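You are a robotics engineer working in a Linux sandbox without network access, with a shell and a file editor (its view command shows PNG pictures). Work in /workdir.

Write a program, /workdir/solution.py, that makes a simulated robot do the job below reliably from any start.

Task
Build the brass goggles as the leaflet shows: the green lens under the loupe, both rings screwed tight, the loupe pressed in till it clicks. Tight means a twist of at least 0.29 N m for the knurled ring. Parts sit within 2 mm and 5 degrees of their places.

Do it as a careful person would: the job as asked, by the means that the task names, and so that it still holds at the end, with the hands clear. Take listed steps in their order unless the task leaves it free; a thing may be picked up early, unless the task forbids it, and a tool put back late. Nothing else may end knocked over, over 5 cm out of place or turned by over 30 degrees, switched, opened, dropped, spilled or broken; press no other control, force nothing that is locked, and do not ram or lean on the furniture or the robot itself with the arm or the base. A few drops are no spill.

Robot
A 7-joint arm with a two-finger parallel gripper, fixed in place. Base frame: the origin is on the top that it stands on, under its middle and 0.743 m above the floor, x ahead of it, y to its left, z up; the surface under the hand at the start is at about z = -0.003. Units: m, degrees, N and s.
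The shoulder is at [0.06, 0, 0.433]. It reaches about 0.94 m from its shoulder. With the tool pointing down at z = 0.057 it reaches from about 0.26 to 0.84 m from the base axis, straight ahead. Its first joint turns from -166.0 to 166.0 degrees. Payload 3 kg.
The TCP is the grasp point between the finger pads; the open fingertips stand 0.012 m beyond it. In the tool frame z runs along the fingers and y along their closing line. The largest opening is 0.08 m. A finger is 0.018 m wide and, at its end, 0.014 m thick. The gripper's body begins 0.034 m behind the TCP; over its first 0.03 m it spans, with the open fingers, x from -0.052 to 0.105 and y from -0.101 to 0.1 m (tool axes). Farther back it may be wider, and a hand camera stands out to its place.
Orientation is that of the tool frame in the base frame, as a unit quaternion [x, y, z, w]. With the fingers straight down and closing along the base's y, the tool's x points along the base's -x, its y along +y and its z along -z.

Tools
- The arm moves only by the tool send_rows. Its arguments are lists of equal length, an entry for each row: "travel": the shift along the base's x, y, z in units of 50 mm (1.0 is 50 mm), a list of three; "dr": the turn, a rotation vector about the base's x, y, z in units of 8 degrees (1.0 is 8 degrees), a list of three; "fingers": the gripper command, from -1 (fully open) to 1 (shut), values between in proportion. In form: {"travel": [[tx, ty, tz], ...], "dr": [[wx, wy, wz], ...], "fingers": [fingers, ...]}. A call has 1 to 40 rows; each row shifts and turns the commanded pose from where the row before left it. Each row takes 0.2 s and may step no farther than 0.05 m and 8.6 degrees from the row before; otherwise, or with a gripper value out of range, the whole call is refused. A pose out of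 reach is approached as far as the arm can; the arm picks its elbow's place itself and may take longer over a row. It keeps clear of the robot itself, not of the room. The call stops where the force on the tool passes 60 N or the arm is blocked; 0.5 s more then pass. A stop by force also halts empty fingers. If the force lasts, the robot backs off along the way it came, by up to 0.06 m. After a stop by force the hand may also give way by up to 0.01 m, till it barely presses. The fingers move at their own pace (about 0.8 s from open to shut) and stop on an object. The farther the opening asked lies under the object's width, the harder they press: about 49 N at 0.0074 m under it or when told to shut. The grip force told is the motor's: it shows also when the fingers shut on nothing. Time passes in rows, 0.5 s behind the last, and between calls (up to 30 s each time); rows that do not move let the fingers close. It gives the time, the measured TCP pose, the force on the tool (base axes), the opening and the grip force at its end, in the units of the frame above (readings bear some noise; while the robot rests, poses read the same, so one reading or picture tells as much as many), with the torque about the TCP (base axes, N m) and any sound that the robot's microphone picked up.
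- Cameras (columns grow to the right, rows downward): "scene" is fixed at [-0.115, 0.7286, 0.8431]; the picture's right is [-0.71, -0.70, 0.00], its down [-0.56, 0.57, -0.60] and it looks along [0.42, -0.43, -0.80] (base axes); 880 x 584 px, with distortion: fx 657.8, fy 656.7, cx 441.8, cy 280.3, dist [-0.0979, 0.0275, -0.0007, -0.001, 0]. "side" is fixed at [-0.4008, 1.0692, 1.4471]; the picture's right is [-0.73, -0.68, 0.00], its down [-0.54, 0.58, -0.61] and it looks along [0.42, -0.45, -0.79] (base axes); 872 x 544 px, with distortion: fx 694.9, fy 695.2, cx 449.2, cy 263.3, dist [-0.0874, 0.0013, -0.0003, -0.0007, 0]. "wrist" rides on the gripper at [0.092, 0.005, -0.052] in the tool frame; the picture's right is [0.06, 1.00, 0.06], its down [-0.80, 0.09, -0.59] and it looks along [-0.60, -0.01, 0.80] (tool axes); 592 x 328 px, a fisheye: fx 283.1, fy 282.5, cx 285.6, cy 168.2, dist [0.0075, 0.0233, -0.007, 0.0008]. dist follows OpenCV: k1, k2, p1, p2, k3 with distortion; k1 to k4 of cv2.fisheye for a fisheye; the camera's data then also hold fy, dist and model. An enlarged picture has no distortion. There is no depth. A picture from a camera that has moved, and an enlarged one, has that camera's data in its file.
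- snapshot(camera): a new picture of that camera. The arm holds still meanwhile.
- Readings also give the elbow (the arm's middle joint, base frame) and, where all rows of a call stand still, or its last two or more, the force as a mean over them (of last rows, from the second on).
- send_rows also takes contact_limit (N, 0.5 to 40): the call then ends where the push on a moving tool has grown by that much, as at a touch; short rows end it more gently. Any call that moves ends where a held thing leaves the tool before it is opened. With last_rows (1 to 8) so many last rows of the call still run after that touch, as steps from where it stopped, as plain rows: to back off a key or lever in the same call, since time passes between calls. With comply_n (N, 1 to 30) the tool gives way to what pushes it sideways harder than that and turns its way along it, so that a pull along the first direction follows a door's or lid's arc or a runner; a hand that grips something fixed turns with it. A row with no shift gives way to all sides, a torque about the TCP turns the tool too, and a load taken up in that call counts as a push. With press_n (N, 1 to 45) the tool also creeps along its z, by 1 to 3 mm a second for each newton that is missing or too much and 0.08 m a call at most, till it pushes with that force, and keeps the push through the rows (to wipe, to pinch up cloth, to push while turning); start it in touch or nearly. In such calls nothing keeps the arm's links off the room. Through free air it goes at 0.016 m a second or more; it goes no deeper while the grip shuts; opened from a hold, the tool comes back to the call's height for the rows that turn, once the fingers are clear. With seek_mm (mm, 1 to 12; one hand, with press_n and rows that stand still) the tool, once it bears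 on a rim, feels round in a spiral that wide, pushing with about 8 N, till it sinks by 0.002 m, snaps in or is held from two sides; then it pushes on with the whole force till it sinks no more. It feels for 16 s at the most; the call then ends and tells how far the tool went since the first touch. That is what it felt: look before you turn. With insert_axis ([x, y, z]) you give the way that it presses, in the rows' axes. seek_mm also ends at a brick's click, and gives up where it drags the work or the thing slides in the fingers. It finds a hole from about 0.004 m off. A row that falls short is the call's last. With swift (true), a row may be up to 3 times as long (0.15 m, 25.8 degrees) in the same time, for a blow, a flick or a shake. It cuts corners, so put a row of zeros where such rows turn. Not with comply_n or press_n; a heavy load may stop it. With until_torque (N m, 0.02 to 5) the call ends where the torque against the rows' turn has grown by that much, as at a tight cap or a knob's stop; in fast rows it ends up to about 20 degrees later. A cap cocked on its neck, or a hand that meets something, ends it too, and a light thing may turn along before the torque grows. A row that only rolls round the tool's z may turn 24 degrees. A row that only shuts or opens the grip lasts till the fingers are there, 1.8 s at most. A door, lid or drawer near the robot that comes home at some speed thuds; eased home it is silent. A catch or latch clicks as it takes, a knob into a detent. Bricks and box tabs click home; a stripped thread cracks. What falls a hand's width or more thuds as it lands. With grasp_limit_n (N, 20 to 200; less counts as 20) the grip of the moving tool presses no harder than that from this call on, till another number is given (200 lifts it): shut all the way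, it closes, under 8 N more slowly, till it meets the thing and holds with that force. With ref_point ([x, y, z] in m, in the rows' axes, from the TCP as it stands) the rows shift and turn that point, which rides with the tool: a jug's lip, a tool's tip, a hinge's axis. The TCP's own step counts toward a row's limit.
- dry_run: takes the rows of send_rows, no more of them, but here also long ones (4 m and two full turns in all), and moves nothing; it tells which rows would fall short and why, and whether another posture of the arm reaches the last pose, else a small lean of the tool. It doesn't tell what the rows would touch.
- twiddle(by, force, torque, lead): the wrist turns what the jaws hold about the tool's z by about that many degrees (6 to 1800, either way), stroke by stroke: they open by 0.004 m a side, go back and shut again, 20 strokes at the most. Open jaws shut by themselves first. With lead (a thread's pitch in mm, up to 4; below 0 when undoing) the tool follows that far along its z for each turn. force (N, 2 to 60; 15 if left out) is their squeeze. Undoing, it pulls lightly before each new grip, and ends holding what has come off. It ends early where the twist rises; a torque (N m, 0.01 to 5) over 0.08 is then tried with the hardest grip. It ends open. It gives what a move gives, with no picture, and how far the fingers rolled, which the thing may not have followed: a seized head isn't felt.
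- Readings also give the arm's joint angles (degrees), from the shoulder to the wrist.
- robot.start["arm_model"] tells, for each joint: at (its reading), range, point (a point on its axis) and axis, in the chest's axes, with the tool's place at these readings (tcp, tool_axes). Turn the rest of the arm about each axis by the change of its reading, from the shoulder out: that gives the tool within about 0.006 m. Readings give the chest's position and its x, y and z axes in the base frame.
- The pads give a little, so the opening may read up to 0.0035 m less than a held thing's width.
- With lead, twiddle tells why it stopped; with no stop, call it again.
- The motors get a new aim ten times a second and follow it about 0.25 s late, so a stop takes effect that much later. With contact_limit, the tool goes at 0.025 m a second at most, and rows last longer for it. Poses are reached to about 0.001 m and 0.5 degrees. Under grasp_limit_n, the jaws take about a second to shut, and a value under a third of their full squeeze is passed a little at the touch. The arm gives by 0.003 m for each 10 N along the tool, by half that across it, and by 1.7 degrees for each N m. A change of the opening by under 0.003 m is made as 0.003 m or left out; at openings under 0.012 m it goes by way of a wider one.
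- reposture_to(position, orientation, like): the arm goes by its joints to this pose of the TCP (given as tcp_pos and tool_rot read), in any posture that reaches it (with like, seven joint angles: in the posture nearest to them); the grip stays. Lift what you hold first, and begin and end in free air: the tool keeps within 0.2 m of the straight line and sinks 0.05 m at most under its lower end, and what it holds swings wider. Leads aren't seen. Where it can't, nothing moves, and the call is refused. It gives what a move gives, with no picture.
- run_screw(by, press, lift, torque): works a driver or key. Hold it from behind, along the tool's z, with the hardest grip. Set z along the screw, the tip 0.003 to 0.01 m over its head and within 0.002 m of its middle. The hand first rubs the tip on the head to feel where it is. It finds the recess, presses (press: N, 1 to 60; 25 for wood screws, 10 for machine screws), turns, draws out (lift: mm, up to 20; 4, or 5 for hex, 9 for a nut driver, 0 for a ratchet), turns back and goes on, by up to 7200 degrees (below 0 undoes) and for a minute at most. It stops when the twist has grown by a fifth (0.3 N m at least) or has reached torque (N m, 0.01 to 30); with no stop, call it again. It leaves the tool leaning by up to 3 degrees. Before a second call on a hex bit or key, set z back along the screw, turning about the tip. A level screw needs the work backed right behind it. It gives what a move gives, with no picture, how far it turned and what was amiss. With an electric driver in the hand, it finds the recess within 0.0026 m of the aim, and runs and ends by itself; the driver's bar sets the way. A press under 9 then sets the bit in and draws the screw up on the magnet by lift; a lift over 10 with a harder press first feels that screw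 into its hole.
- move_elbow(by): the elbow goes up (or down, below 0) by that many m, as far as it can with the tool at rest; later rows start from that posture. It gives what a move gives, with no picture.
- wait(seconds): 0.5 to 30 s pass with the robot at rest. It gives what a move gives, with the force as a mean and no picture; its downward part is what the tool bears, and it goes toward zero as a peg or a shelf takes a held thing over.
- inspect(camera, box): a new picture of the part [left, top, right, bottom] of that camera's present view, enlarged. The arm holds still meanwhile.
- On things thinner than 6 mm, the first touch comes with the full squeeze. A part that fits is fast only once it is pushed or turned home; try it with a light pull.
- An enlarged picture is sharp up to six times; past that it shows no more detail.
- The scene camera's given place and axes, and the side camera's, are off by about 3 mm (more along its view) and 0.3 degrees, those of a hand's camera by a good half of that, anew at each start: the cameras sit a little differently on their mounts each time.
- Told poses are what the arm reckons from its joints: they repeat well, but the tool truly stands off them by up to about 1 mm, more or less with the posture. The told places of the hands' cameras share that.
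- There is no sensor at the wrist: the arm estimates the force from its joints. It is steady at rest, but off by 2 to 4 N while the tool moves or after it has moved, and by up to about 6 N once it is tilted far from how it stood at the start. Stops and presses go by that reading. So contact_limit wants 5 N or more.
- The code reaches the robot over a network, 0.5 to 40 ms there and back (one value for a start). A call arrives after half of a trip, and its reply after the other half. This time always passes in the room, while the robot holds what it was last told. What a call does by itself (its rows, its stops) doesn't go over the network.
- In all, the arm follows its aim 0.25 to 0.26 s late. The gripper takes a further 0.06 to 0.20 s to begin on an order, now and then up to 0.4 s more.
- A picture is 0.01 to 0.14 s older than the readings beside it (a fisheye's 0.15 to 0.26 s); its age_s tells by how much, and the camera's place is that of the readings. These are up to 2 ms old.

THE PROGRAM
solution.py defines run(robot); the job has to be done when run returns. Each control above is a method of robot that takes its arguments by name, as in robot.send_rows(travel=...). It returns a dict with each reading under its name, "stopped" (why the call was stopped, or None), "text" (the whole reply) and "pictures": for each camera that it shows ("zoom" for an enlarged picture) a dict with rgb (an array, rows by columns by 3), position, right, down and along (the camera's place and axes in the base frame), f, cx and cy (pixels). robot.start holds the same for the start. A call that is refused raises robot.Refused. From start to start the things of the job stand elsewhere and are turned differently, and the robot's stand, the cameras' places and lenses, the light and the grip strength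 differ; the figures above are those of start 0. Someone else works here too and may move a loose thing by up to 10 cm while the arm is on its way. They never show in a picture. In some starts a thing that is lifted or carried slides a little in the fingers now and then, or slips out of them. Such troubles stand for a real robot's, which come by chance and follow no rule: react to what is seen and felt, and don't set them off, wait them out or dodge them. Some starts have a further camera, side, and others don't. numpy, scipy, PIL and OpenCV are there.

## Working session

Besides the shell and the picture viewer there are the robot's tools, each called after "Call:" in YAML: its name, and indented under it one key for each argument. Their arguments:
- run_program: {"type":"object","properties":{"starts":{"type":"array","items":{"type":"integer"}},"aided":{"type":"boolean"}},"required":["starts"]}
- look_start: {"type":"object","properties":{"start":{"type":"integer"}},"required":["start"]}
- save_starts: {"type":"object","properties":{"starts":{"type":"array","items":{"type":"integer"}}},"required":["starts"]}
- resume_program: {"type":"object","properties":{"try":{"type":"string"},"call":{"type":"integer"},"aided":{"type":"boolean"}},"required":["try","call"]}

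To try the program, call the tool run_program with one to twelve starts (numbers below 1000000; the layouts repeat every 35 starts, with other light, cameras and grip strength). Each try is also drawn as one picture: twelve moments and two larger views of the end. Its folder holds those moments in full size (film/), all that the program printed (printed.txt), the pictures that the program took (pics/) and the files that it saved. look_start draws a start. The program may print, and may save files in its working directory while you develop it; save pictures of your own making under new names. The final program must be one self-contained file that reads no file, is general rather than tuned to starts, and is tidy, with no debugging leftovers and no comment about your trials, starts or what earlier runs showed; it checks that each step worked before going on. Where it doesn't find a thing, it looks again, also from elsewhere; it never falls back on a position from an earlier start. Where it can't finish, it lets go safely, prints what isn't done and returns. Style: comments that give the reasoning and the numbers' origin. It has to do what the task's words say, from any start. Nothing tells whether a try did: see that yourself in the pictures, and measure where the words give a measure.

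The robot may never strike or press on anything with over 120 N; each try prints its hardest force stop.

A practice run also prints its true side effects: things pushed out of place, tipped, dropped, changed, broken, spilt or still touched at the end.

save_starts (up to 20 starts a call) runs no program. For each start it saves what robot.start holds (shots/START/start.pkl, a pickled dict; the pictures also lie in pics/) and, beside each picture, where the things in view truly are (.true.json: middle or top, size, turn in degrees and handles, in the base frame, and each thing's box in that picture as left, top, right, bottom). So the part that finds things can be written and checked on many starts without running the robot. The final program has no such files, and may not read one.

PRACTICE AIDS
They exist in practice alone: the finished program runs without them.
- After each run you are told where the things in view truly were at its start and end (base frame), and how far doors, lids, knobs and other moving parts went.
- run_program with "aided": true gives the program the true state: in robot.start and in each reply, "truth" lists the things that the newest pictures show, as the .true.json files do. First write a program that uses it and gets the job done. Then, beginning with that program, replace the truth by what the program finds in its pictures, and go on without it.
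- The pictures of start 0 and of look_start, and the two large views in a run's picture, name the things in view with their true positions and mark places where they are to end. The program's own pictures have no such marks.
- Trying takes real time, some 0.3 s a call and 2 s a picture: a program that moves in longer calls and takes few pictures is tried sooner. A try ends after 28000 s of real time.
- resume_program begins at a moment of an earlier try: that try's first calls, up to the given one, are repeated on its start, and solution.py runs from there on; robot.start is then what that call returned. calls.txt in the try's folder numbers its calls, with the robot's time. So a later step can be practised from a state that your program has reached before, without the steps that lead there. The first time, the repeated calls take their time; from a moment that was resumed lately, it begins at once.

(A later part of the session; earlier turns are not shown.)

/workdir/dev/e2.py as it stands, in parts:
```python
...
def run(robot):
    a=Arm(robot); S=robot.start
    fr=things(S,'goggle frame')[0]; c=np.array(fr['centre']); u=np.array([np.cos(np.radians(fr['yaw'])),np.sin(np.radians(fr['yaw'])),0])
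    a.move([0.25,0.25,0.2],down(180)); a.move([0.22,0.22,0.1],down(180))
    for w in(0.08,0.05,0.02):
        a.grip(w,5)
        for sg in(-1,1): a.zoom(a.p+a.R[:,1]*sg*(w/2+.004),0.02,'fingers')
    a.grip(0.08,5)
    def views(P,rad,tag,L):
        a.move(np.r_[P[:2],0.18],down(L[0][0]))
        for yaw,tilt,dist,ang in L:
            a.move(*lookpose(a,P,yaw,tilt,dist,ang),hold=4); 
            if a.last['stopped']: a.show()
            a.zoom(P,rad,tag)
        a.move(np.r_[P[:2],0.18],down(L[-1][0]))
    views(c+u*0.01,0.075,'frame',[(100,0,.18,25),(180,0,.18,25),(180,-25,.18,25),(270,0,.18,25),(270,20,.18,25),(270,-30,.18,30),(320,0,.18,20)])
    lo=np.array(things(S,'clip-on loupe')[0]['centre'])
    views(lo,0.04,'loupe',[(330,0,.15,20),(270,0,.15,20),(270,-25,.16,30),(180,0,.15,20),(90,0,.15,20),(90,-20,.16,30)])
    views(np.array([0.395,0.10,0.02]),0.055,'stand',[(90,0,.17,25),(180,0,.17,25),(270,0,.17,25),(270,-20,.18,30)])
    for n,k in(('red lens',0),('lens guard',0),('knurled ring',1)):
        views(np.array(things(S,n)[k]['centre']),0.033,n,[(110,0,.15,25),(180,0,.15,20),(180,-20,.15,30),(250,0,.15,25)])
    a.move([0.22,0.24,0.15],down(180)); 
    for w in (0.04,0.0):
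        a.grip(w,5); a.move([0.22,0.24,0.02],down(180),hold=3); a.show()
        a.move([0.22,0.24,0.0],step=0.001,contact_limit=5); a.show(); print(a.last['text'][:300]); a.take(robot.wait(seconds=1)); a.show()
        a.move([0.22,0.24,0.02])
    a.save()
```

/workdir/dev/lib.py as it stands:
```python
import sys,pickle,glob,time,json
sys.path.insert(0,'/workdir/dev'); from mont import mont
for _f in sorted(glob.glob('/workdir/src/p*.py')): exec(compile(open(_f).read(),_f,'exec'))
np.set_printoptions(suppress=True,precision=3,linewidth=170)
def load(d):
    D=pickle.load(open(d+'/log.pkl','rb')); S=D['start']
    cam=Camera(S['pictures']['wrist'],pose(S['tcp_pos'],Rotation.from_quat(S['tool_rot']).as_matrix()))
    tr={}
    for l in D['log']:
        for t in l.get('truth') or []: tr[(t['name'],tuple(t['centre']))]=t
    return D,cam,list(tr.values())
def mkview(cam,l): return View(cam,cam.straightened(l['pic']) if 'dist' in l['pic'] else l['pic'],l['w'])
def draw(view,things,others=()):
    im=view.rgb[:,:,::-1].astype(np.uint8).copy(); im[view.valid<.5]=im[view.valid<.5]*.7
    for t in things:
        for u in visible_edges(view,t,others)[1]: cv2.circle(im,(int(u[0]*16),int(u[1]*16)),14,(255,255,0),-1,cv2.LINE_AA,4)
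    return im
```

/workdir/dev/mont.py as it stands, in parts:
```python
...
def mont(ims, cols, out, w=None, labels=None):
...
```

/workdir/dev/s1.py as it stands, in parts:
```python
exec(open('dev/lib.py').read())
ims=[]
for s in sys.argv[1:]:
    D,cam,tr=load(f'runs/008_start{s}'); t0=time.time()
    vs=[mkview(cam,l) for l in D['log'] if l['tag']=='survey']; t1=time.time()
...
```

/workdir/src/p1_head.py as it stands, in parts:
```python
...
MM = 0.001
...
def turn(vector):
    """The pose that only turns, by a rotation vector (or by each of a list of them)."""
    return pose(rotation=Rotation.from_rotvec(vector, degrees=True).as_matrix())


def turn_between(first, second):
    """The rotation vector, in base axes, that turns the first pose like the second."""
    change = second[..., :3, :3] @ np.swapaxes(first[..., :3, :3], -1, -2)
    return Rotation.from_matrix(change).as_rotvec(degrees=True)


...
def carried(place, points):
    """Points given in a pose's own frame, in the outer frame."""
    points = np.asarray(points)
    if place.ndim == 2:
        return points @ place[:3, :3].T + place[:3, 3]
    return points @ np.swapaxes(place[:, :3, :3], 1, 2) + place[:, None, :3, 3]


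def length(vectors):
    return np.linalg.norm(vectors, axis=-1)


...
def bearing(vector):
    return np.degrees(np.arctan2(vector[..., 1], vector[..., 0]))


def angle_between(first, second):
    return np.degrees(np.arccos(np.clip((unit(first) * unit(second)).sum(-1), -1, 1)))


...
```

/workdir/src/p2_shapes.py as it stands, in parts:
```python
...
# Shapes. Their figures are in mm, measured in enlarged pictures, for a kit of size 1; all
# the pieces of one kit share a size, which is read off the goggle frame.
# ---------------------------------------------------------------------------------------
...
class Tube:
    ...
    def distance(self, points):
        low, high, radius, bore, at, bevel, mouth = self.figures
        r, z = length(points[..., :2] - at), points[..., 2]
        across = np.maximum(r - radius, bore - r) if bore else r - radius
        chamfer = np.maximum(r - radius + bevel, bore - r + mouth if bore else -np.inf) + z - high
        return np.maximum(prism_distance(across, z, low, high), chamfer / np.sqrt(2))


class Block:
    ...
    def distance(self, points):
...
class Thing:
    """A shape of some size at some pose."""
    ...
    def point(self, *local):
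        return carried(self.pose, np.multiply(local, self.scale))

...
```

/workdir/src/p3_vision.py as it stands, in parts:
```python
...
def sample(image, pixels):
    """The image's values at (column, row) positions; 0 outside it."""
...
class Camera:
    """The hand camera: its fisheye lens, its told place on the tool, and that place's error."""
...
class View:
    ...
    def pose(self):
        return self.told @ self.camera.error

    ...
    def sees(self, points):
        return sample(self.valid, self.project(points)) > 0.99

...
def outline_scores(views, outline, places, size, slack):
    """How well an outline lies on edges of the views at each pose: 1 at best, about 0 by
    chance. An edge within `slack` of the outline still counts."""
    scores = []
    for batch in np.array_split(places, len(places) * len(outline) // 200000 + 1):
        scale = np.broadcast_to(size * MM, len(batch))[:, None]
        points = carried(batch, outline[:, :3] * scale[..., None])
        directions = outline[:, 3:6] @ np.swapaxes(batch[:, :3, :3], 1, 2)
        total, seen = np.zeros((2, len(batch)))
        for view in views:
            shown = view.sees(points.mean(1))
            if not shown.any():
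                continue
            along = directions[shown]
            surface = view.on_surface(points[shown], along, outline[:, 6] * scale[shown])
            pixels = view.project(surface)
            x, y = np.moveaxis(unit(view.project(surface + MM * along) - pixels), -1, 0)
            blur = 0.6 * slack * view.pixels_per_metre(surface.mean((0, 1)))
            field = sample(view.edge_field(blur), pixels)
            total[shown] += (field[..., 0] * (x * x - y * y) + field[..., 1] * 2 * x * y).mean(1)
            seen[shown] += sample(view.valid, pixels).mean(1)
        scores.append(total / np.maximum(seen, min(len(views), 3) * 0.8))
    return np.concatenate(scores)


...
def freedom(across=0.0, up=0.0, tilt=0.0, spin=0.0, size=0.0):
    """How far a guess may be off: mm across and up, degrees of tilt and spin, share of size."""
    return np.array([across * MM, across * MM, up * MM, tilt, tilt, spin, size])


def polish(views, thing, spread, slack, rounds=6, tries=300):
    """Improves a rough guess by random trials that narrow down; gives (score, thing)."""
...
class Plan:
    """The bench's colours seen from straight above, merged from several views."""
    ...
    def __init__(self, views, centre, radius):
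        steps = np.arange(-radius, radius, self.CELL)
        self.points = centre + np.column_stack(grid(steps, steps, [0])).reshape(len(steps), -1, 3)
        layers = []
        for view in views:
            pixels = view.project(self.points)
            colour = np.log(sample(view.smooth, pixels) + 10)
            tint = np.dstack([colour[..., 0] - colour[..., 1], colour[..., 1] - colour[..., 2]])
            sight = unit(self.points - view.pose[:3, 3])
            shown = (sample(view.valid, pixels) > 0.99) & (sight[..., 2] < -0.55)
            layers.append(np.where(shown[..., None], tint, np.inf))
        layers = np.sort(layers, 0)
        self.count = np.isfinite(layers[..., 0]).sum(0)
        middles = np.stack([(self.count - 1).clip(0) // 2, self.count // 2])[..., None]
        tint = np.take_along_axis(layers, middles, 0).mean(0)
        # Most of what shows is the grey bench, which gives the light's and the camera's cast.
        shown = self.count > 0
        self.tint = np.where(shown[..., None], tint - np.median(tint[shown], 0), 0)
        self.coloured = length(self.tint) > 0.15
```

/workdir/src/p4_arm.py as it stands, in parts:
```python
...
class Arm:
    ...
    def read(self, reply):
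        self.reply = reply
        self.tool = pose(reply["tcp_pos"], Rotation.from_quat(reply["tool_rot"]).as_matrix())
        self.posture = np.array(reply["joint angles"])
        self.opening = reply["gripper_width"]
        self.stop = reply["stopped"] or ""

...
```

View /workdir/my/o.png

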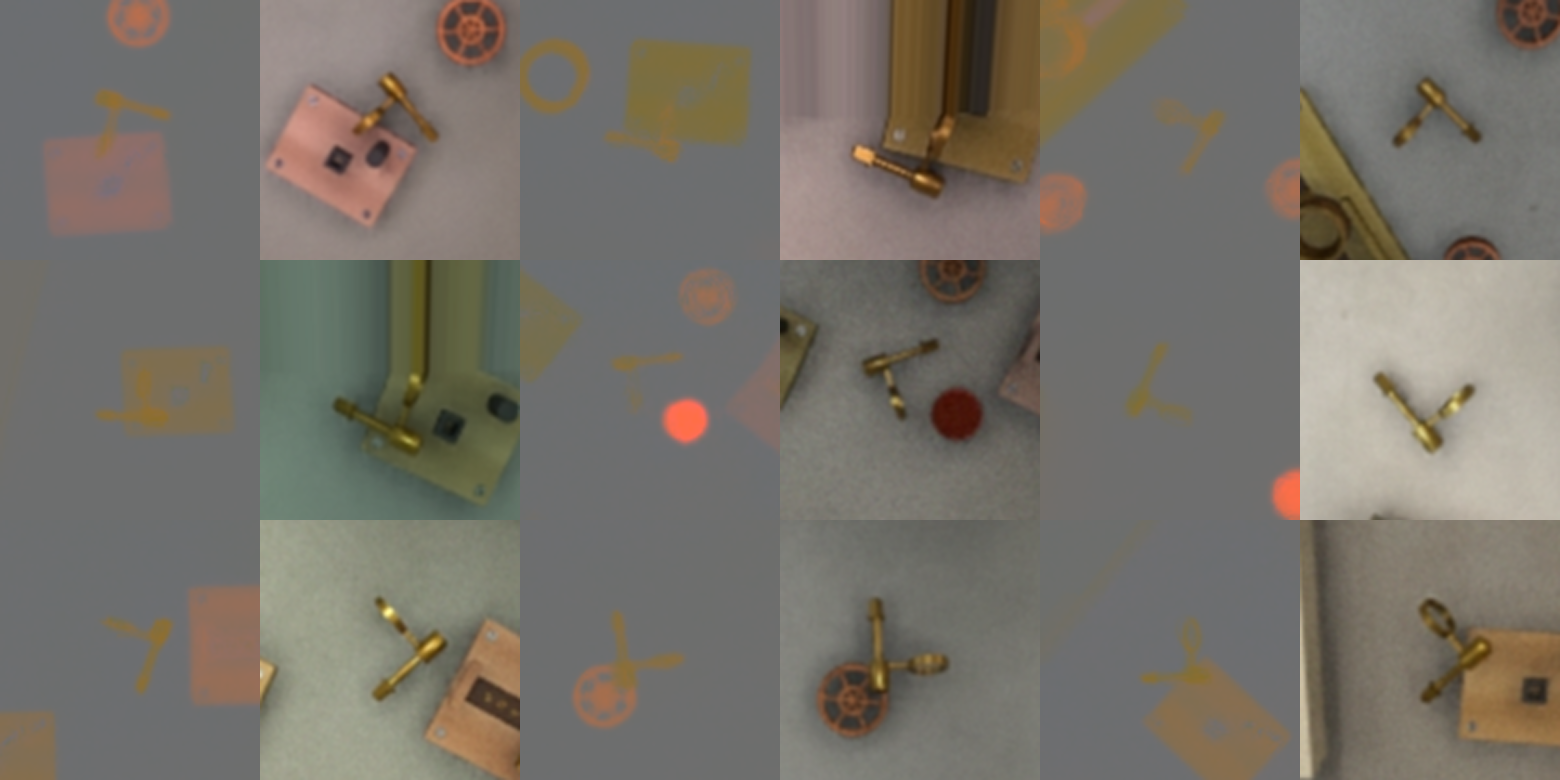

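```bash
cd /workdir && python3 - <<'E'
s=open('src/p3_vision.py').read()
s=s.replace('''    scores = []
    for batch in np.array_split(places, len(places) * len(outline) // 200000 + 1):
        scale = np.broadcast_to(size * MM, len(batch))[:, None]
''','''    scores, batches = [], len(places) * len(outline) // 200000 + 1
    scales = np.broadcast_to(size * MM, len(places))[:, None]
    for batch, scale in zip(np.array_split(places, batches), np.array_split(scales, batches)):
''')
s=s.replace('''        self.coloured = length(self.tint) > 0.15
''','''
    def patches(self, hues):
        """The cells in or beside patches of some range of hue. Patches over 13 cm across are
        boxes or floor; the widest thing sought, the jig, measures 9 cm."""
        mask = ((length(self.tint) > 0.12) & (bearing(self.tint) > hues[0])
                & (bearing(self.tint) < hues[1]))
        core = ndimage.distance_transform_edt(mask) * self.CELL > 0.065
        if core.any():
            mask &= ndimage.distance_transform_edt(~core) * self.CELL > 0.065
        return ndimage.binary_dilation(mask, iterations=2)

    def lookup(self, cells, points):
        indices = (points - self.points[0, 0])[..., 1::-1] / self.CELL
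        return sample(cells.astype(np.float32), indices)


# Hue is the bearing of (log R/G, log G/B) taken against the bench: red is near 10, copper 35,
# brass 70 and green 145. The boards range from pink to olive.
HUES = {RED_LENS: (-25, 40), GREEN_LENS: (115, 175), GUARD: (10, 58), RING: (52, 100),
        LOUPE: (45, 100), FRAME: (-10, 105), STAND: (-10, 105)}


def resting_poses(shape, size):
    """The ways in which a shape may rest about the origin of a level surface."""
    if shape in RADIUS:
        return pose()[None]
    if shape is not LOUPE:
        return turn(np.outer(np.arange(0, 360, 7.5), Z))
    # The loupe lies on its knob and on the rim of its lens, to the left or to the right.
    lying = [pose(KNOB_RADIUS * size * MM * Z) @ turn(roll * X) @ turn(-90 * Y)
             @ pose(-shape.middle * size * MM * Z) for roll in (-72, 72)]
    return np.vstack([turn(np.outer(np.arange(0, 360, 12), Z)) @ each for each in lying])


def nearest_views(views, point, count=4):
    around = point + 0.02 * np.array([X, -X, Y, -Y])
    return sorted(views, key=lambda view: length(view.pose[:3, 3] - point)
                  - view.sees(around).mean())[:count]


def search(views, plan, shape, size, level, spread, known=(), count=6):
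    """Guesses where a shape lies, as (score, thing), the best first. Every resting pose is
    tried wherever the plan has the right colour and no known thing stands."""
    stride = 3 if shape in (FRAME, STAND) else 2
    slack = stride * plan.CELL * 0.8
    patches = plan.patches(HUES[shape])
    nearby = ndimage.binary_dilation(patches, iterations=12 if shape in RADIUS else 2)
    spots = plan.points[::stride, ::stride][nearby[::stride, ::stride]] * (1, 1, 0) + level * Z
    for thing in known:
        if thing.shape in RADIUS and shape is not LOUPE:
            spots = spots[length((spots - thing.middle)[:, :2]) > 0.03]
        if thing.shape is FRAME:
            spots = spots[thing.distance(spots + 0.025 * Z) > 0.018]
    places = []
    for resting in resting_poses(shape, size):
        body = carried(resting, shape.outline[::3, :3] * size * MM)
        places.append(pose(spots[plan.lookup(patches, spots[:, None] + body).mean(1) > 0.7])
                      @ resting)
    places = np.vstack(places)
    middles = carried(places, [shape.middle * size * MM * Z])[:, 0]
    scores = np.zeros(len(places))
    tiles = middles[:, :2] // 0.1 @ (1, 100)
    for tile in np.unique(tiles):
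        here = tiles == tile
        scores[here] = outline_scores(nearest_views(views, middles[here].mean(0)), shape.outline,
                                      places[here], size, slack)
    guesses = []
    while len(guesses) < count and scores.max(initial=0) > 0.1:
        best = scores.argmax()
        guesses.append(polish(nearest_views(views, middles[best]), Thing(shape, places[best], size),
                              spread, slack))
        alike = length(turn_between(places, places[best])) < 60
        scores[alike & (length(middles - middles[best]) < 0.025)] = 0
    return sorted(guesses, key=lambda guess: -guess[0])
''')
open('src/p3_vision.py','w').write(s)
E
cat > dev/s2.py <<'E'
exec(open('dev/lib.py').read())
NM={FRAME:'goggle frame',LOUPE:'clip-on loupe'}
for s in sys.argv[1:]:
    D,cam,tr=load(f'runs/008_start{s}'); t0=time.time()
    vs=[mkview(cam,l) for l in D['log'] if l['tag']=='survey']
    c=np.mean([v.tool[:3,3] for v in vs],0)*[1.2,1.2,0]+[0,0,.008]
    pl=Plan(vs,c,.66)
    def rep(sh,G,n):
        T=np.array([t['centre'] for t in tr if t['name']==NM.get(sh,sh.name)] or [[0,0,0]])
        return sh.name[:5]+' '+' '.join('%.2f/%d'%(sc,length((T-g.middle)[:,:2]).min()/MM) for sc,g in G[:n])
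    G=search(vs,pl,FRAME,1,-.003,freedom(3,4,0,3,.04),count=4); fr=G[0][1]; out=[rep(FRAME,G,3)+' s%.3f z%.1f'%(fr.size,fr.pose[2,3]/MM)+'(%.3f %d)'%[(t['size'][0]/.232,t['foot_top_z'][0]*1e3-12) for t in tr if 'frame' in t['name']][0]]
    known=[fr]; lv=fr.pose[2,3]
    for sh,n in((STAND,1),(RED_LENS,1),(GREEN_LENS,1),(RING,2),(GUARD,2),(LOUPE,1)):
        G=search(vs,pl,sh,fr.size,lv,freedom(2,4,12,5) if sh is LOUPE else freedom(2,1,0,3,.04*(sh is STAND)),known,count=12 if sh is LOUPE else 5); out.append(rep(sh,G,n+1+(sh is LOUPE))+(' s%.3f'%G[0][1].size if sh is STAND else '')); known+=[g for _,g in G[:n]]
    print(s,'%ds'%(time.time()-t0),' | '.join(out))
E
python3 dev/s2.py 0 1 2 7 12 > /tmp/1.txt 2>&1 & python3 dev/s2.py 16 18 25 31; wait; cat /tmp/1.txt
```

```text
16 15s goggl 0.75/7 0.71/6 0.42/79 s1.074 z4.7(1.073 1) | loupe 0.75/518 0.49/517 s1.065 | red l 0.88/2 0.82/225 | green 0.89/4 0.21/573 | knurl 0.89/1 0.77/4 0.29/129 | lens  0.85/5 0.84/3 0.35/297 | loupe 0.63/21 0.53/749 0.50/208
18 9s goggl 0.71/6 0.65/6 0.35/77 s1.052 z-0.5(1.056 -4) | loupe 0.80/360 0.56/359 s1.074 | red l 0.91/3 0.80/550 | green 0.84/4 0.19/586 | knurl 0.91/3 0.84/2 0.35/222 | lens  0.85/5 0.81/2 0.39/105 | loupe 0.57/18 0.56/78 0.55/162
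25 22s goggl 0.60/4 0.56/2 0.36/76 s1.072 z-14.2(1.060 -4) | loupe 0.63/429 0.41/429 s1.113 | red l 0.85/3 0.72/136 | green 0.76/3 | knurl 0.81/8 0.77/8 0.61/5 | lens  0.76/2 0.65/5 0.34/178 | loupe 0.57/233 0.56/261 0.55/161
31 16s goggl 0.70/7 0.65/7 0.34/74 s1.026 z-2.5(1.026 -4) | loupe 0.70/344 0.48/343 s1.030 | red l 0.80/3 0.63/218 | green 0.76/0 0.25/889 | knurl 0.85/5 0.77/2 0.34/671 | lens  0.71/1 0.29/165 0.28/150 | loupe 0.63/23 0.51/535 0.49/572
0 20s goggl 0.74/5 0.67/6 0.52/46 s1.028 z-1.0(1.034 -3) | loupe 0.74/391 0.48/392 s1.042 | red l 0.93/2 0.83/100 | green 0.85/3 | knurl 0.94/2 0.91/3 0.31/478 | lens  0.85/1 0.80/4 0.40/125 | loupe 0.61/23 0.59/299 0.57/267
1 28s goggl 0.77/3 0.68/3 0.41/75 s1.050 z-10.3(1.043 -7) | loupe 0.74/384 0.50/383 s1.058 | red l 0.95/6 0.71/152 | green 0.89/3 0.17/810 | knurl 0.90/7 0.84/7 0.49/6 | lens  0.82/3 0.78/0 0.29/420 | loupe 0.59/19 0.57/227 0.57/218
2 21s goggl 0.69/2 0.64/2 0.37/59 s1.010 z-12.0(1.000 -7) | loupe 0.72/452 0.46/452 s1.014 | red l 0.91/3 0.75/243 | green 0.77/4 | knurl 0.89/2 0.84/7 0.54/5 | lens  0.80/2 0.76/2 0.20/595 | loupe 0.62/130 0.57/133 0.54/115
7 17s goggl 0.68/1 0.65/1 0.30/643 s0.950 z-10.8(0.935 -7) | loupe 0.66/447 0.38/521 s0.962 | red l 0.96/2 0.80/181 | green 0.81/2 | knurl 0.88/2 0.86/1 0.37/507 | lens  0.84/2 0.82/3 0.28/199 | loupe 0.57/21 0.54/341 0.48/303
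12 31s goggl 0.64/9 0.61/9 0.34/185 s0.936 z5.3(0.940 -1) | loupe 0.71/301 0.51/300 s0.963 | red l 0.93/8 0.66/100 | green 0.78/0 0.29/552 | knurl 0.86/5 0.84/2 0.32/562 | lens  0.73/6 0.70/3 0.28/128 | loupe 0.54/73 0.51/83 0.49/202
```

```bash
cd /workdir
cat > /tmp/a.py <<'E'
exec(open('dev/lib.py').read())
S=pickle.load(open('shots/0/start.pkl','rb')); print(S['arm_model']['range'])
o=[]
for s in range(35):
    S=pickle.load(open(f'shots/{s}/start.pkl','rb')); c=S['pictures']['scene']
    aim=c['position']-c['along']*c['position'][2]/c['along'][2]; hub=np.array([.06,0,0])
    T={}
    for f in glob.glob(f'shots/{s}/pics/*.true.json'):
        for t in json.load(open(f))['things']: T[t['name'],tuple(t['centre'])]=t
    T=list(T.values()); P=np.array([t['centre'] for t in T if t['size'][0]<.07]); L=[t for t in T if t['name']=='leaflet']; F=[t for t in T if 'frame' in t['name']]
    if not L: continue
    L=L[0]; n=carried(turn(L['yaw']*Z),Y); n*=np.sign(n@(L['centre']-hub))
    o.append('%d aim%d az%d..%d lf%d(fr%d) %d'%(s,bearing(aim-hub),bearing(P-hub).min(),bearing(P-hub).max(),L['yaw'],F[0]['yaw'] if F else 999,1e3*((P-L['centre'])@n).max()))
print(' | '.join(o))
S=pickle.load(open('shots/0/start.pkl','rb'))
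cam=Camera(S['pictures']['wrist'],pose(S['tcp_pos'],Rotation.from_quat(S['tool_rot']).as_matrix()))
cam.error=pose(np.array([-0.539,0.136,1.156])*MM)@turn([-0.23,0.117,0.009])
L=pickle.load(open('runs/006_start0/log.pkl','rb')); ims=[]
frame=Thing(FRAME,pose((.27917,.38596,-.0026))@turn(-86.01*Z),1.0345)
for i,sh,g in((0,RED_LENS,.0095),(1,RED_LENS,.0095),(8,RING,.005),(9,RING,.005),(2,RED_LENS,None),(10,RING,None)):
    v=mkview(cam,L[i]); t=Thing(sh,pose(v.tool[:3,3]-Z*(g+.012)) if g else pose(frame.point(-38,0,30 if sh is RED_LENS else 32.5)),1.0345)
    sc,t1=polish([v],t,freedom(2,2,4),2*MM); s,t2=fit([v],t1,freedom(2,2,4),others=[frame])
    print(i,'%.2f %.2f'%(sc,s),(t1.middle-t.middle)/MM,(t2.middle-t.middle)/MM,angle_between(t2.pose[:3,2],Z).round(2))
    ims.append(draw(v,[t2],[frame]))
mont(ims,3,'my/o.png',450)
E
python3 /tmp/a.py
```

```text
[[-164.0, 164.0], [-99.0, 99.0], [-164.0, 164.0], [6.0, 174.0], [-164.0, 164.0], [-33.0, 179.0], [-209.0, 119.0]]
0 aim45 az23..79 lf-85(fr-86) -148 | 3 aim50 az45..84 lf-92(fr999) -162 | 6 aim43 az2..86 lf-92(fr-90) -25 | 9 aim60 az46..89 lf-84(fr-89) -178 | 10 aim0 az-15..34 lf-139(fr-137) -155 | 12 aim7 az-13..40 lf-132(fr-129) -174 | 14 aim-99 az-115..-64 lf143(fr142) -199 | 17 aim-14 az-37..44 lf-137(fr999) -164 | 18 aim33 az-17..79 lf-90(fr-88) -170 | 19 aim38 az29..83 lf-87(fr999) -160 | 21 aim44 az51..71 lf-93(fr-97) -188 | 23 aim0 az-11..42 lf-130(fr-131) -149 | 25 aim10 az-2..25 lf-134(fr-132) -176 | 30 aim68 az46..82 lf-96(fr-93) -196 | 31 aim-18 az-50..41 lf-130(fr-133) -76 | 32 aim-84 az-96..-54 lf136(fr139) -141 | 34 aim42 az1..75 lf-94(fr-95) -196
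0 0.76 0.37 [ 2.754 -0.757  0.272] [ 2.974 -0.485  0.379] 2.78
1 0.80 0.44 [ 2.124  0.237 -2.729] [ 1.198  0.477 -2.381] 5.98
8 0.82 0.71 [0.044 0.091 0.137] [ 0.522  0.379 -0.133] 0.3
9 0.80 0.77 [ 0.01  -0.221  0.113] [-0.132 -0.099  0.086] 0.25
2 0.95 0.55 [-2.769 -2.007 -1.789] [-3.107 -2.336 -1.487] 6.01
10 0.87 0.82 [ 0.838 -0.505 -0.521] [ 0.535 -0.819 -0.611] 0.17
```

View /workdir/my/o.png

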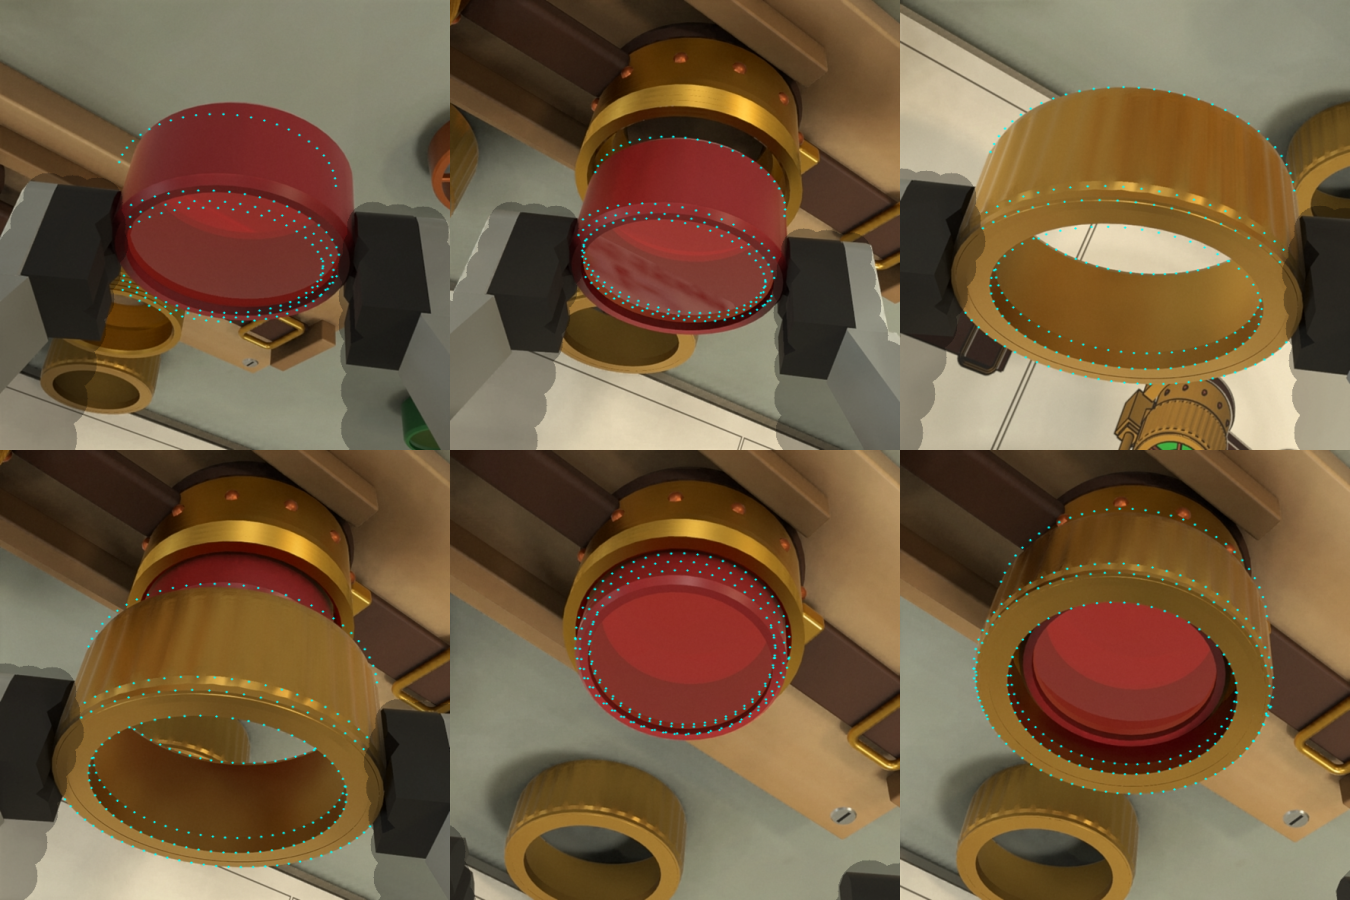

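```bash
cd /workdir && cat > /tmp/a.py <<'E'
exec(open('dev/lib.py').read())
S=pickle.load(open('shots/0/start.pkl','rb'))
cam=Camera(S['pictures']['wrist'],pose(S['tcp_pos'],Rotation.from_quat(S['tool_rot']).as_matrix()))
cam.error=pose(np.array([-0.539,0.136,1.156])*MM)@turn([-0.23,0.117,0.009])
L=pickle.load(open('runs/006_start0/log.pkl','rb')); ims=[]
frame=Thing(FRAME,pose((.27917,.38596,-.0026))@turn(-86.01*Z),1.0345)
for i,sh,g in((0,RED_LENS,.0095),(1,RED_LENS,.0095),(2,RED_LENS,None)):
    v=mkview(cam,L[i]); t=Thing(sh,pose(v.tool[:3,3]-Z*(g+.012)) if g else pose(frame.point(-38,0,30 if sh is RED_LENS else 32.5)),1.0345)
    t0=time.time(); s,t2=fit([v],t,freedom(2,2,4),others=[frame])
    print(i,'%.2f'%(s),(t2.middle-t.middle)/MM,angle_between(t2.pose[:3,2],Z).round(2),time.time()-t0)
    ims+=[draw(v,[t2],[frame])]
L=pickle.load(open('runs/005_start0/log.pkl','rb'))
for i,sh,p in((23,RED_LENS,(.15142,.37829)),(27,GUARD,(.1508,.48196)),(28,GUARD,(.1508,.48196))):
    v=mkview(cam,L[i]); t=Thing(sh,pose((*p,-.0026)),1.0345); s,t2=fit([v],t,freedom(2,2,4))
    print(i,'%.2f'%(s),(t2.middle-t.middle)/MM,angle_between(t2.pose[:3,2],Z).round(2)); ims+=[draw(v,[t2])]
mont(ims,3,'my/o.png',560)
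E
python3 /tmp/a.py
```

```text
0 0.84 [-0.325 -0.09   0.328] 0.5 0.04458332061767578
1 0.86 [-0.348 -0.295  0.417] 0.47 0.04442739486694336
2 0.37 [ 0.499  0.313 -0.946] 1.03 0.05053377151489258
23 0.86 [-0.013 -0.205 -0.583] 0.2
27 0.88 [ 0.09  -0.084 -0.701] 0.18
28 0.90 [-0.081 -0.066 -0.41 ] 0.21
```

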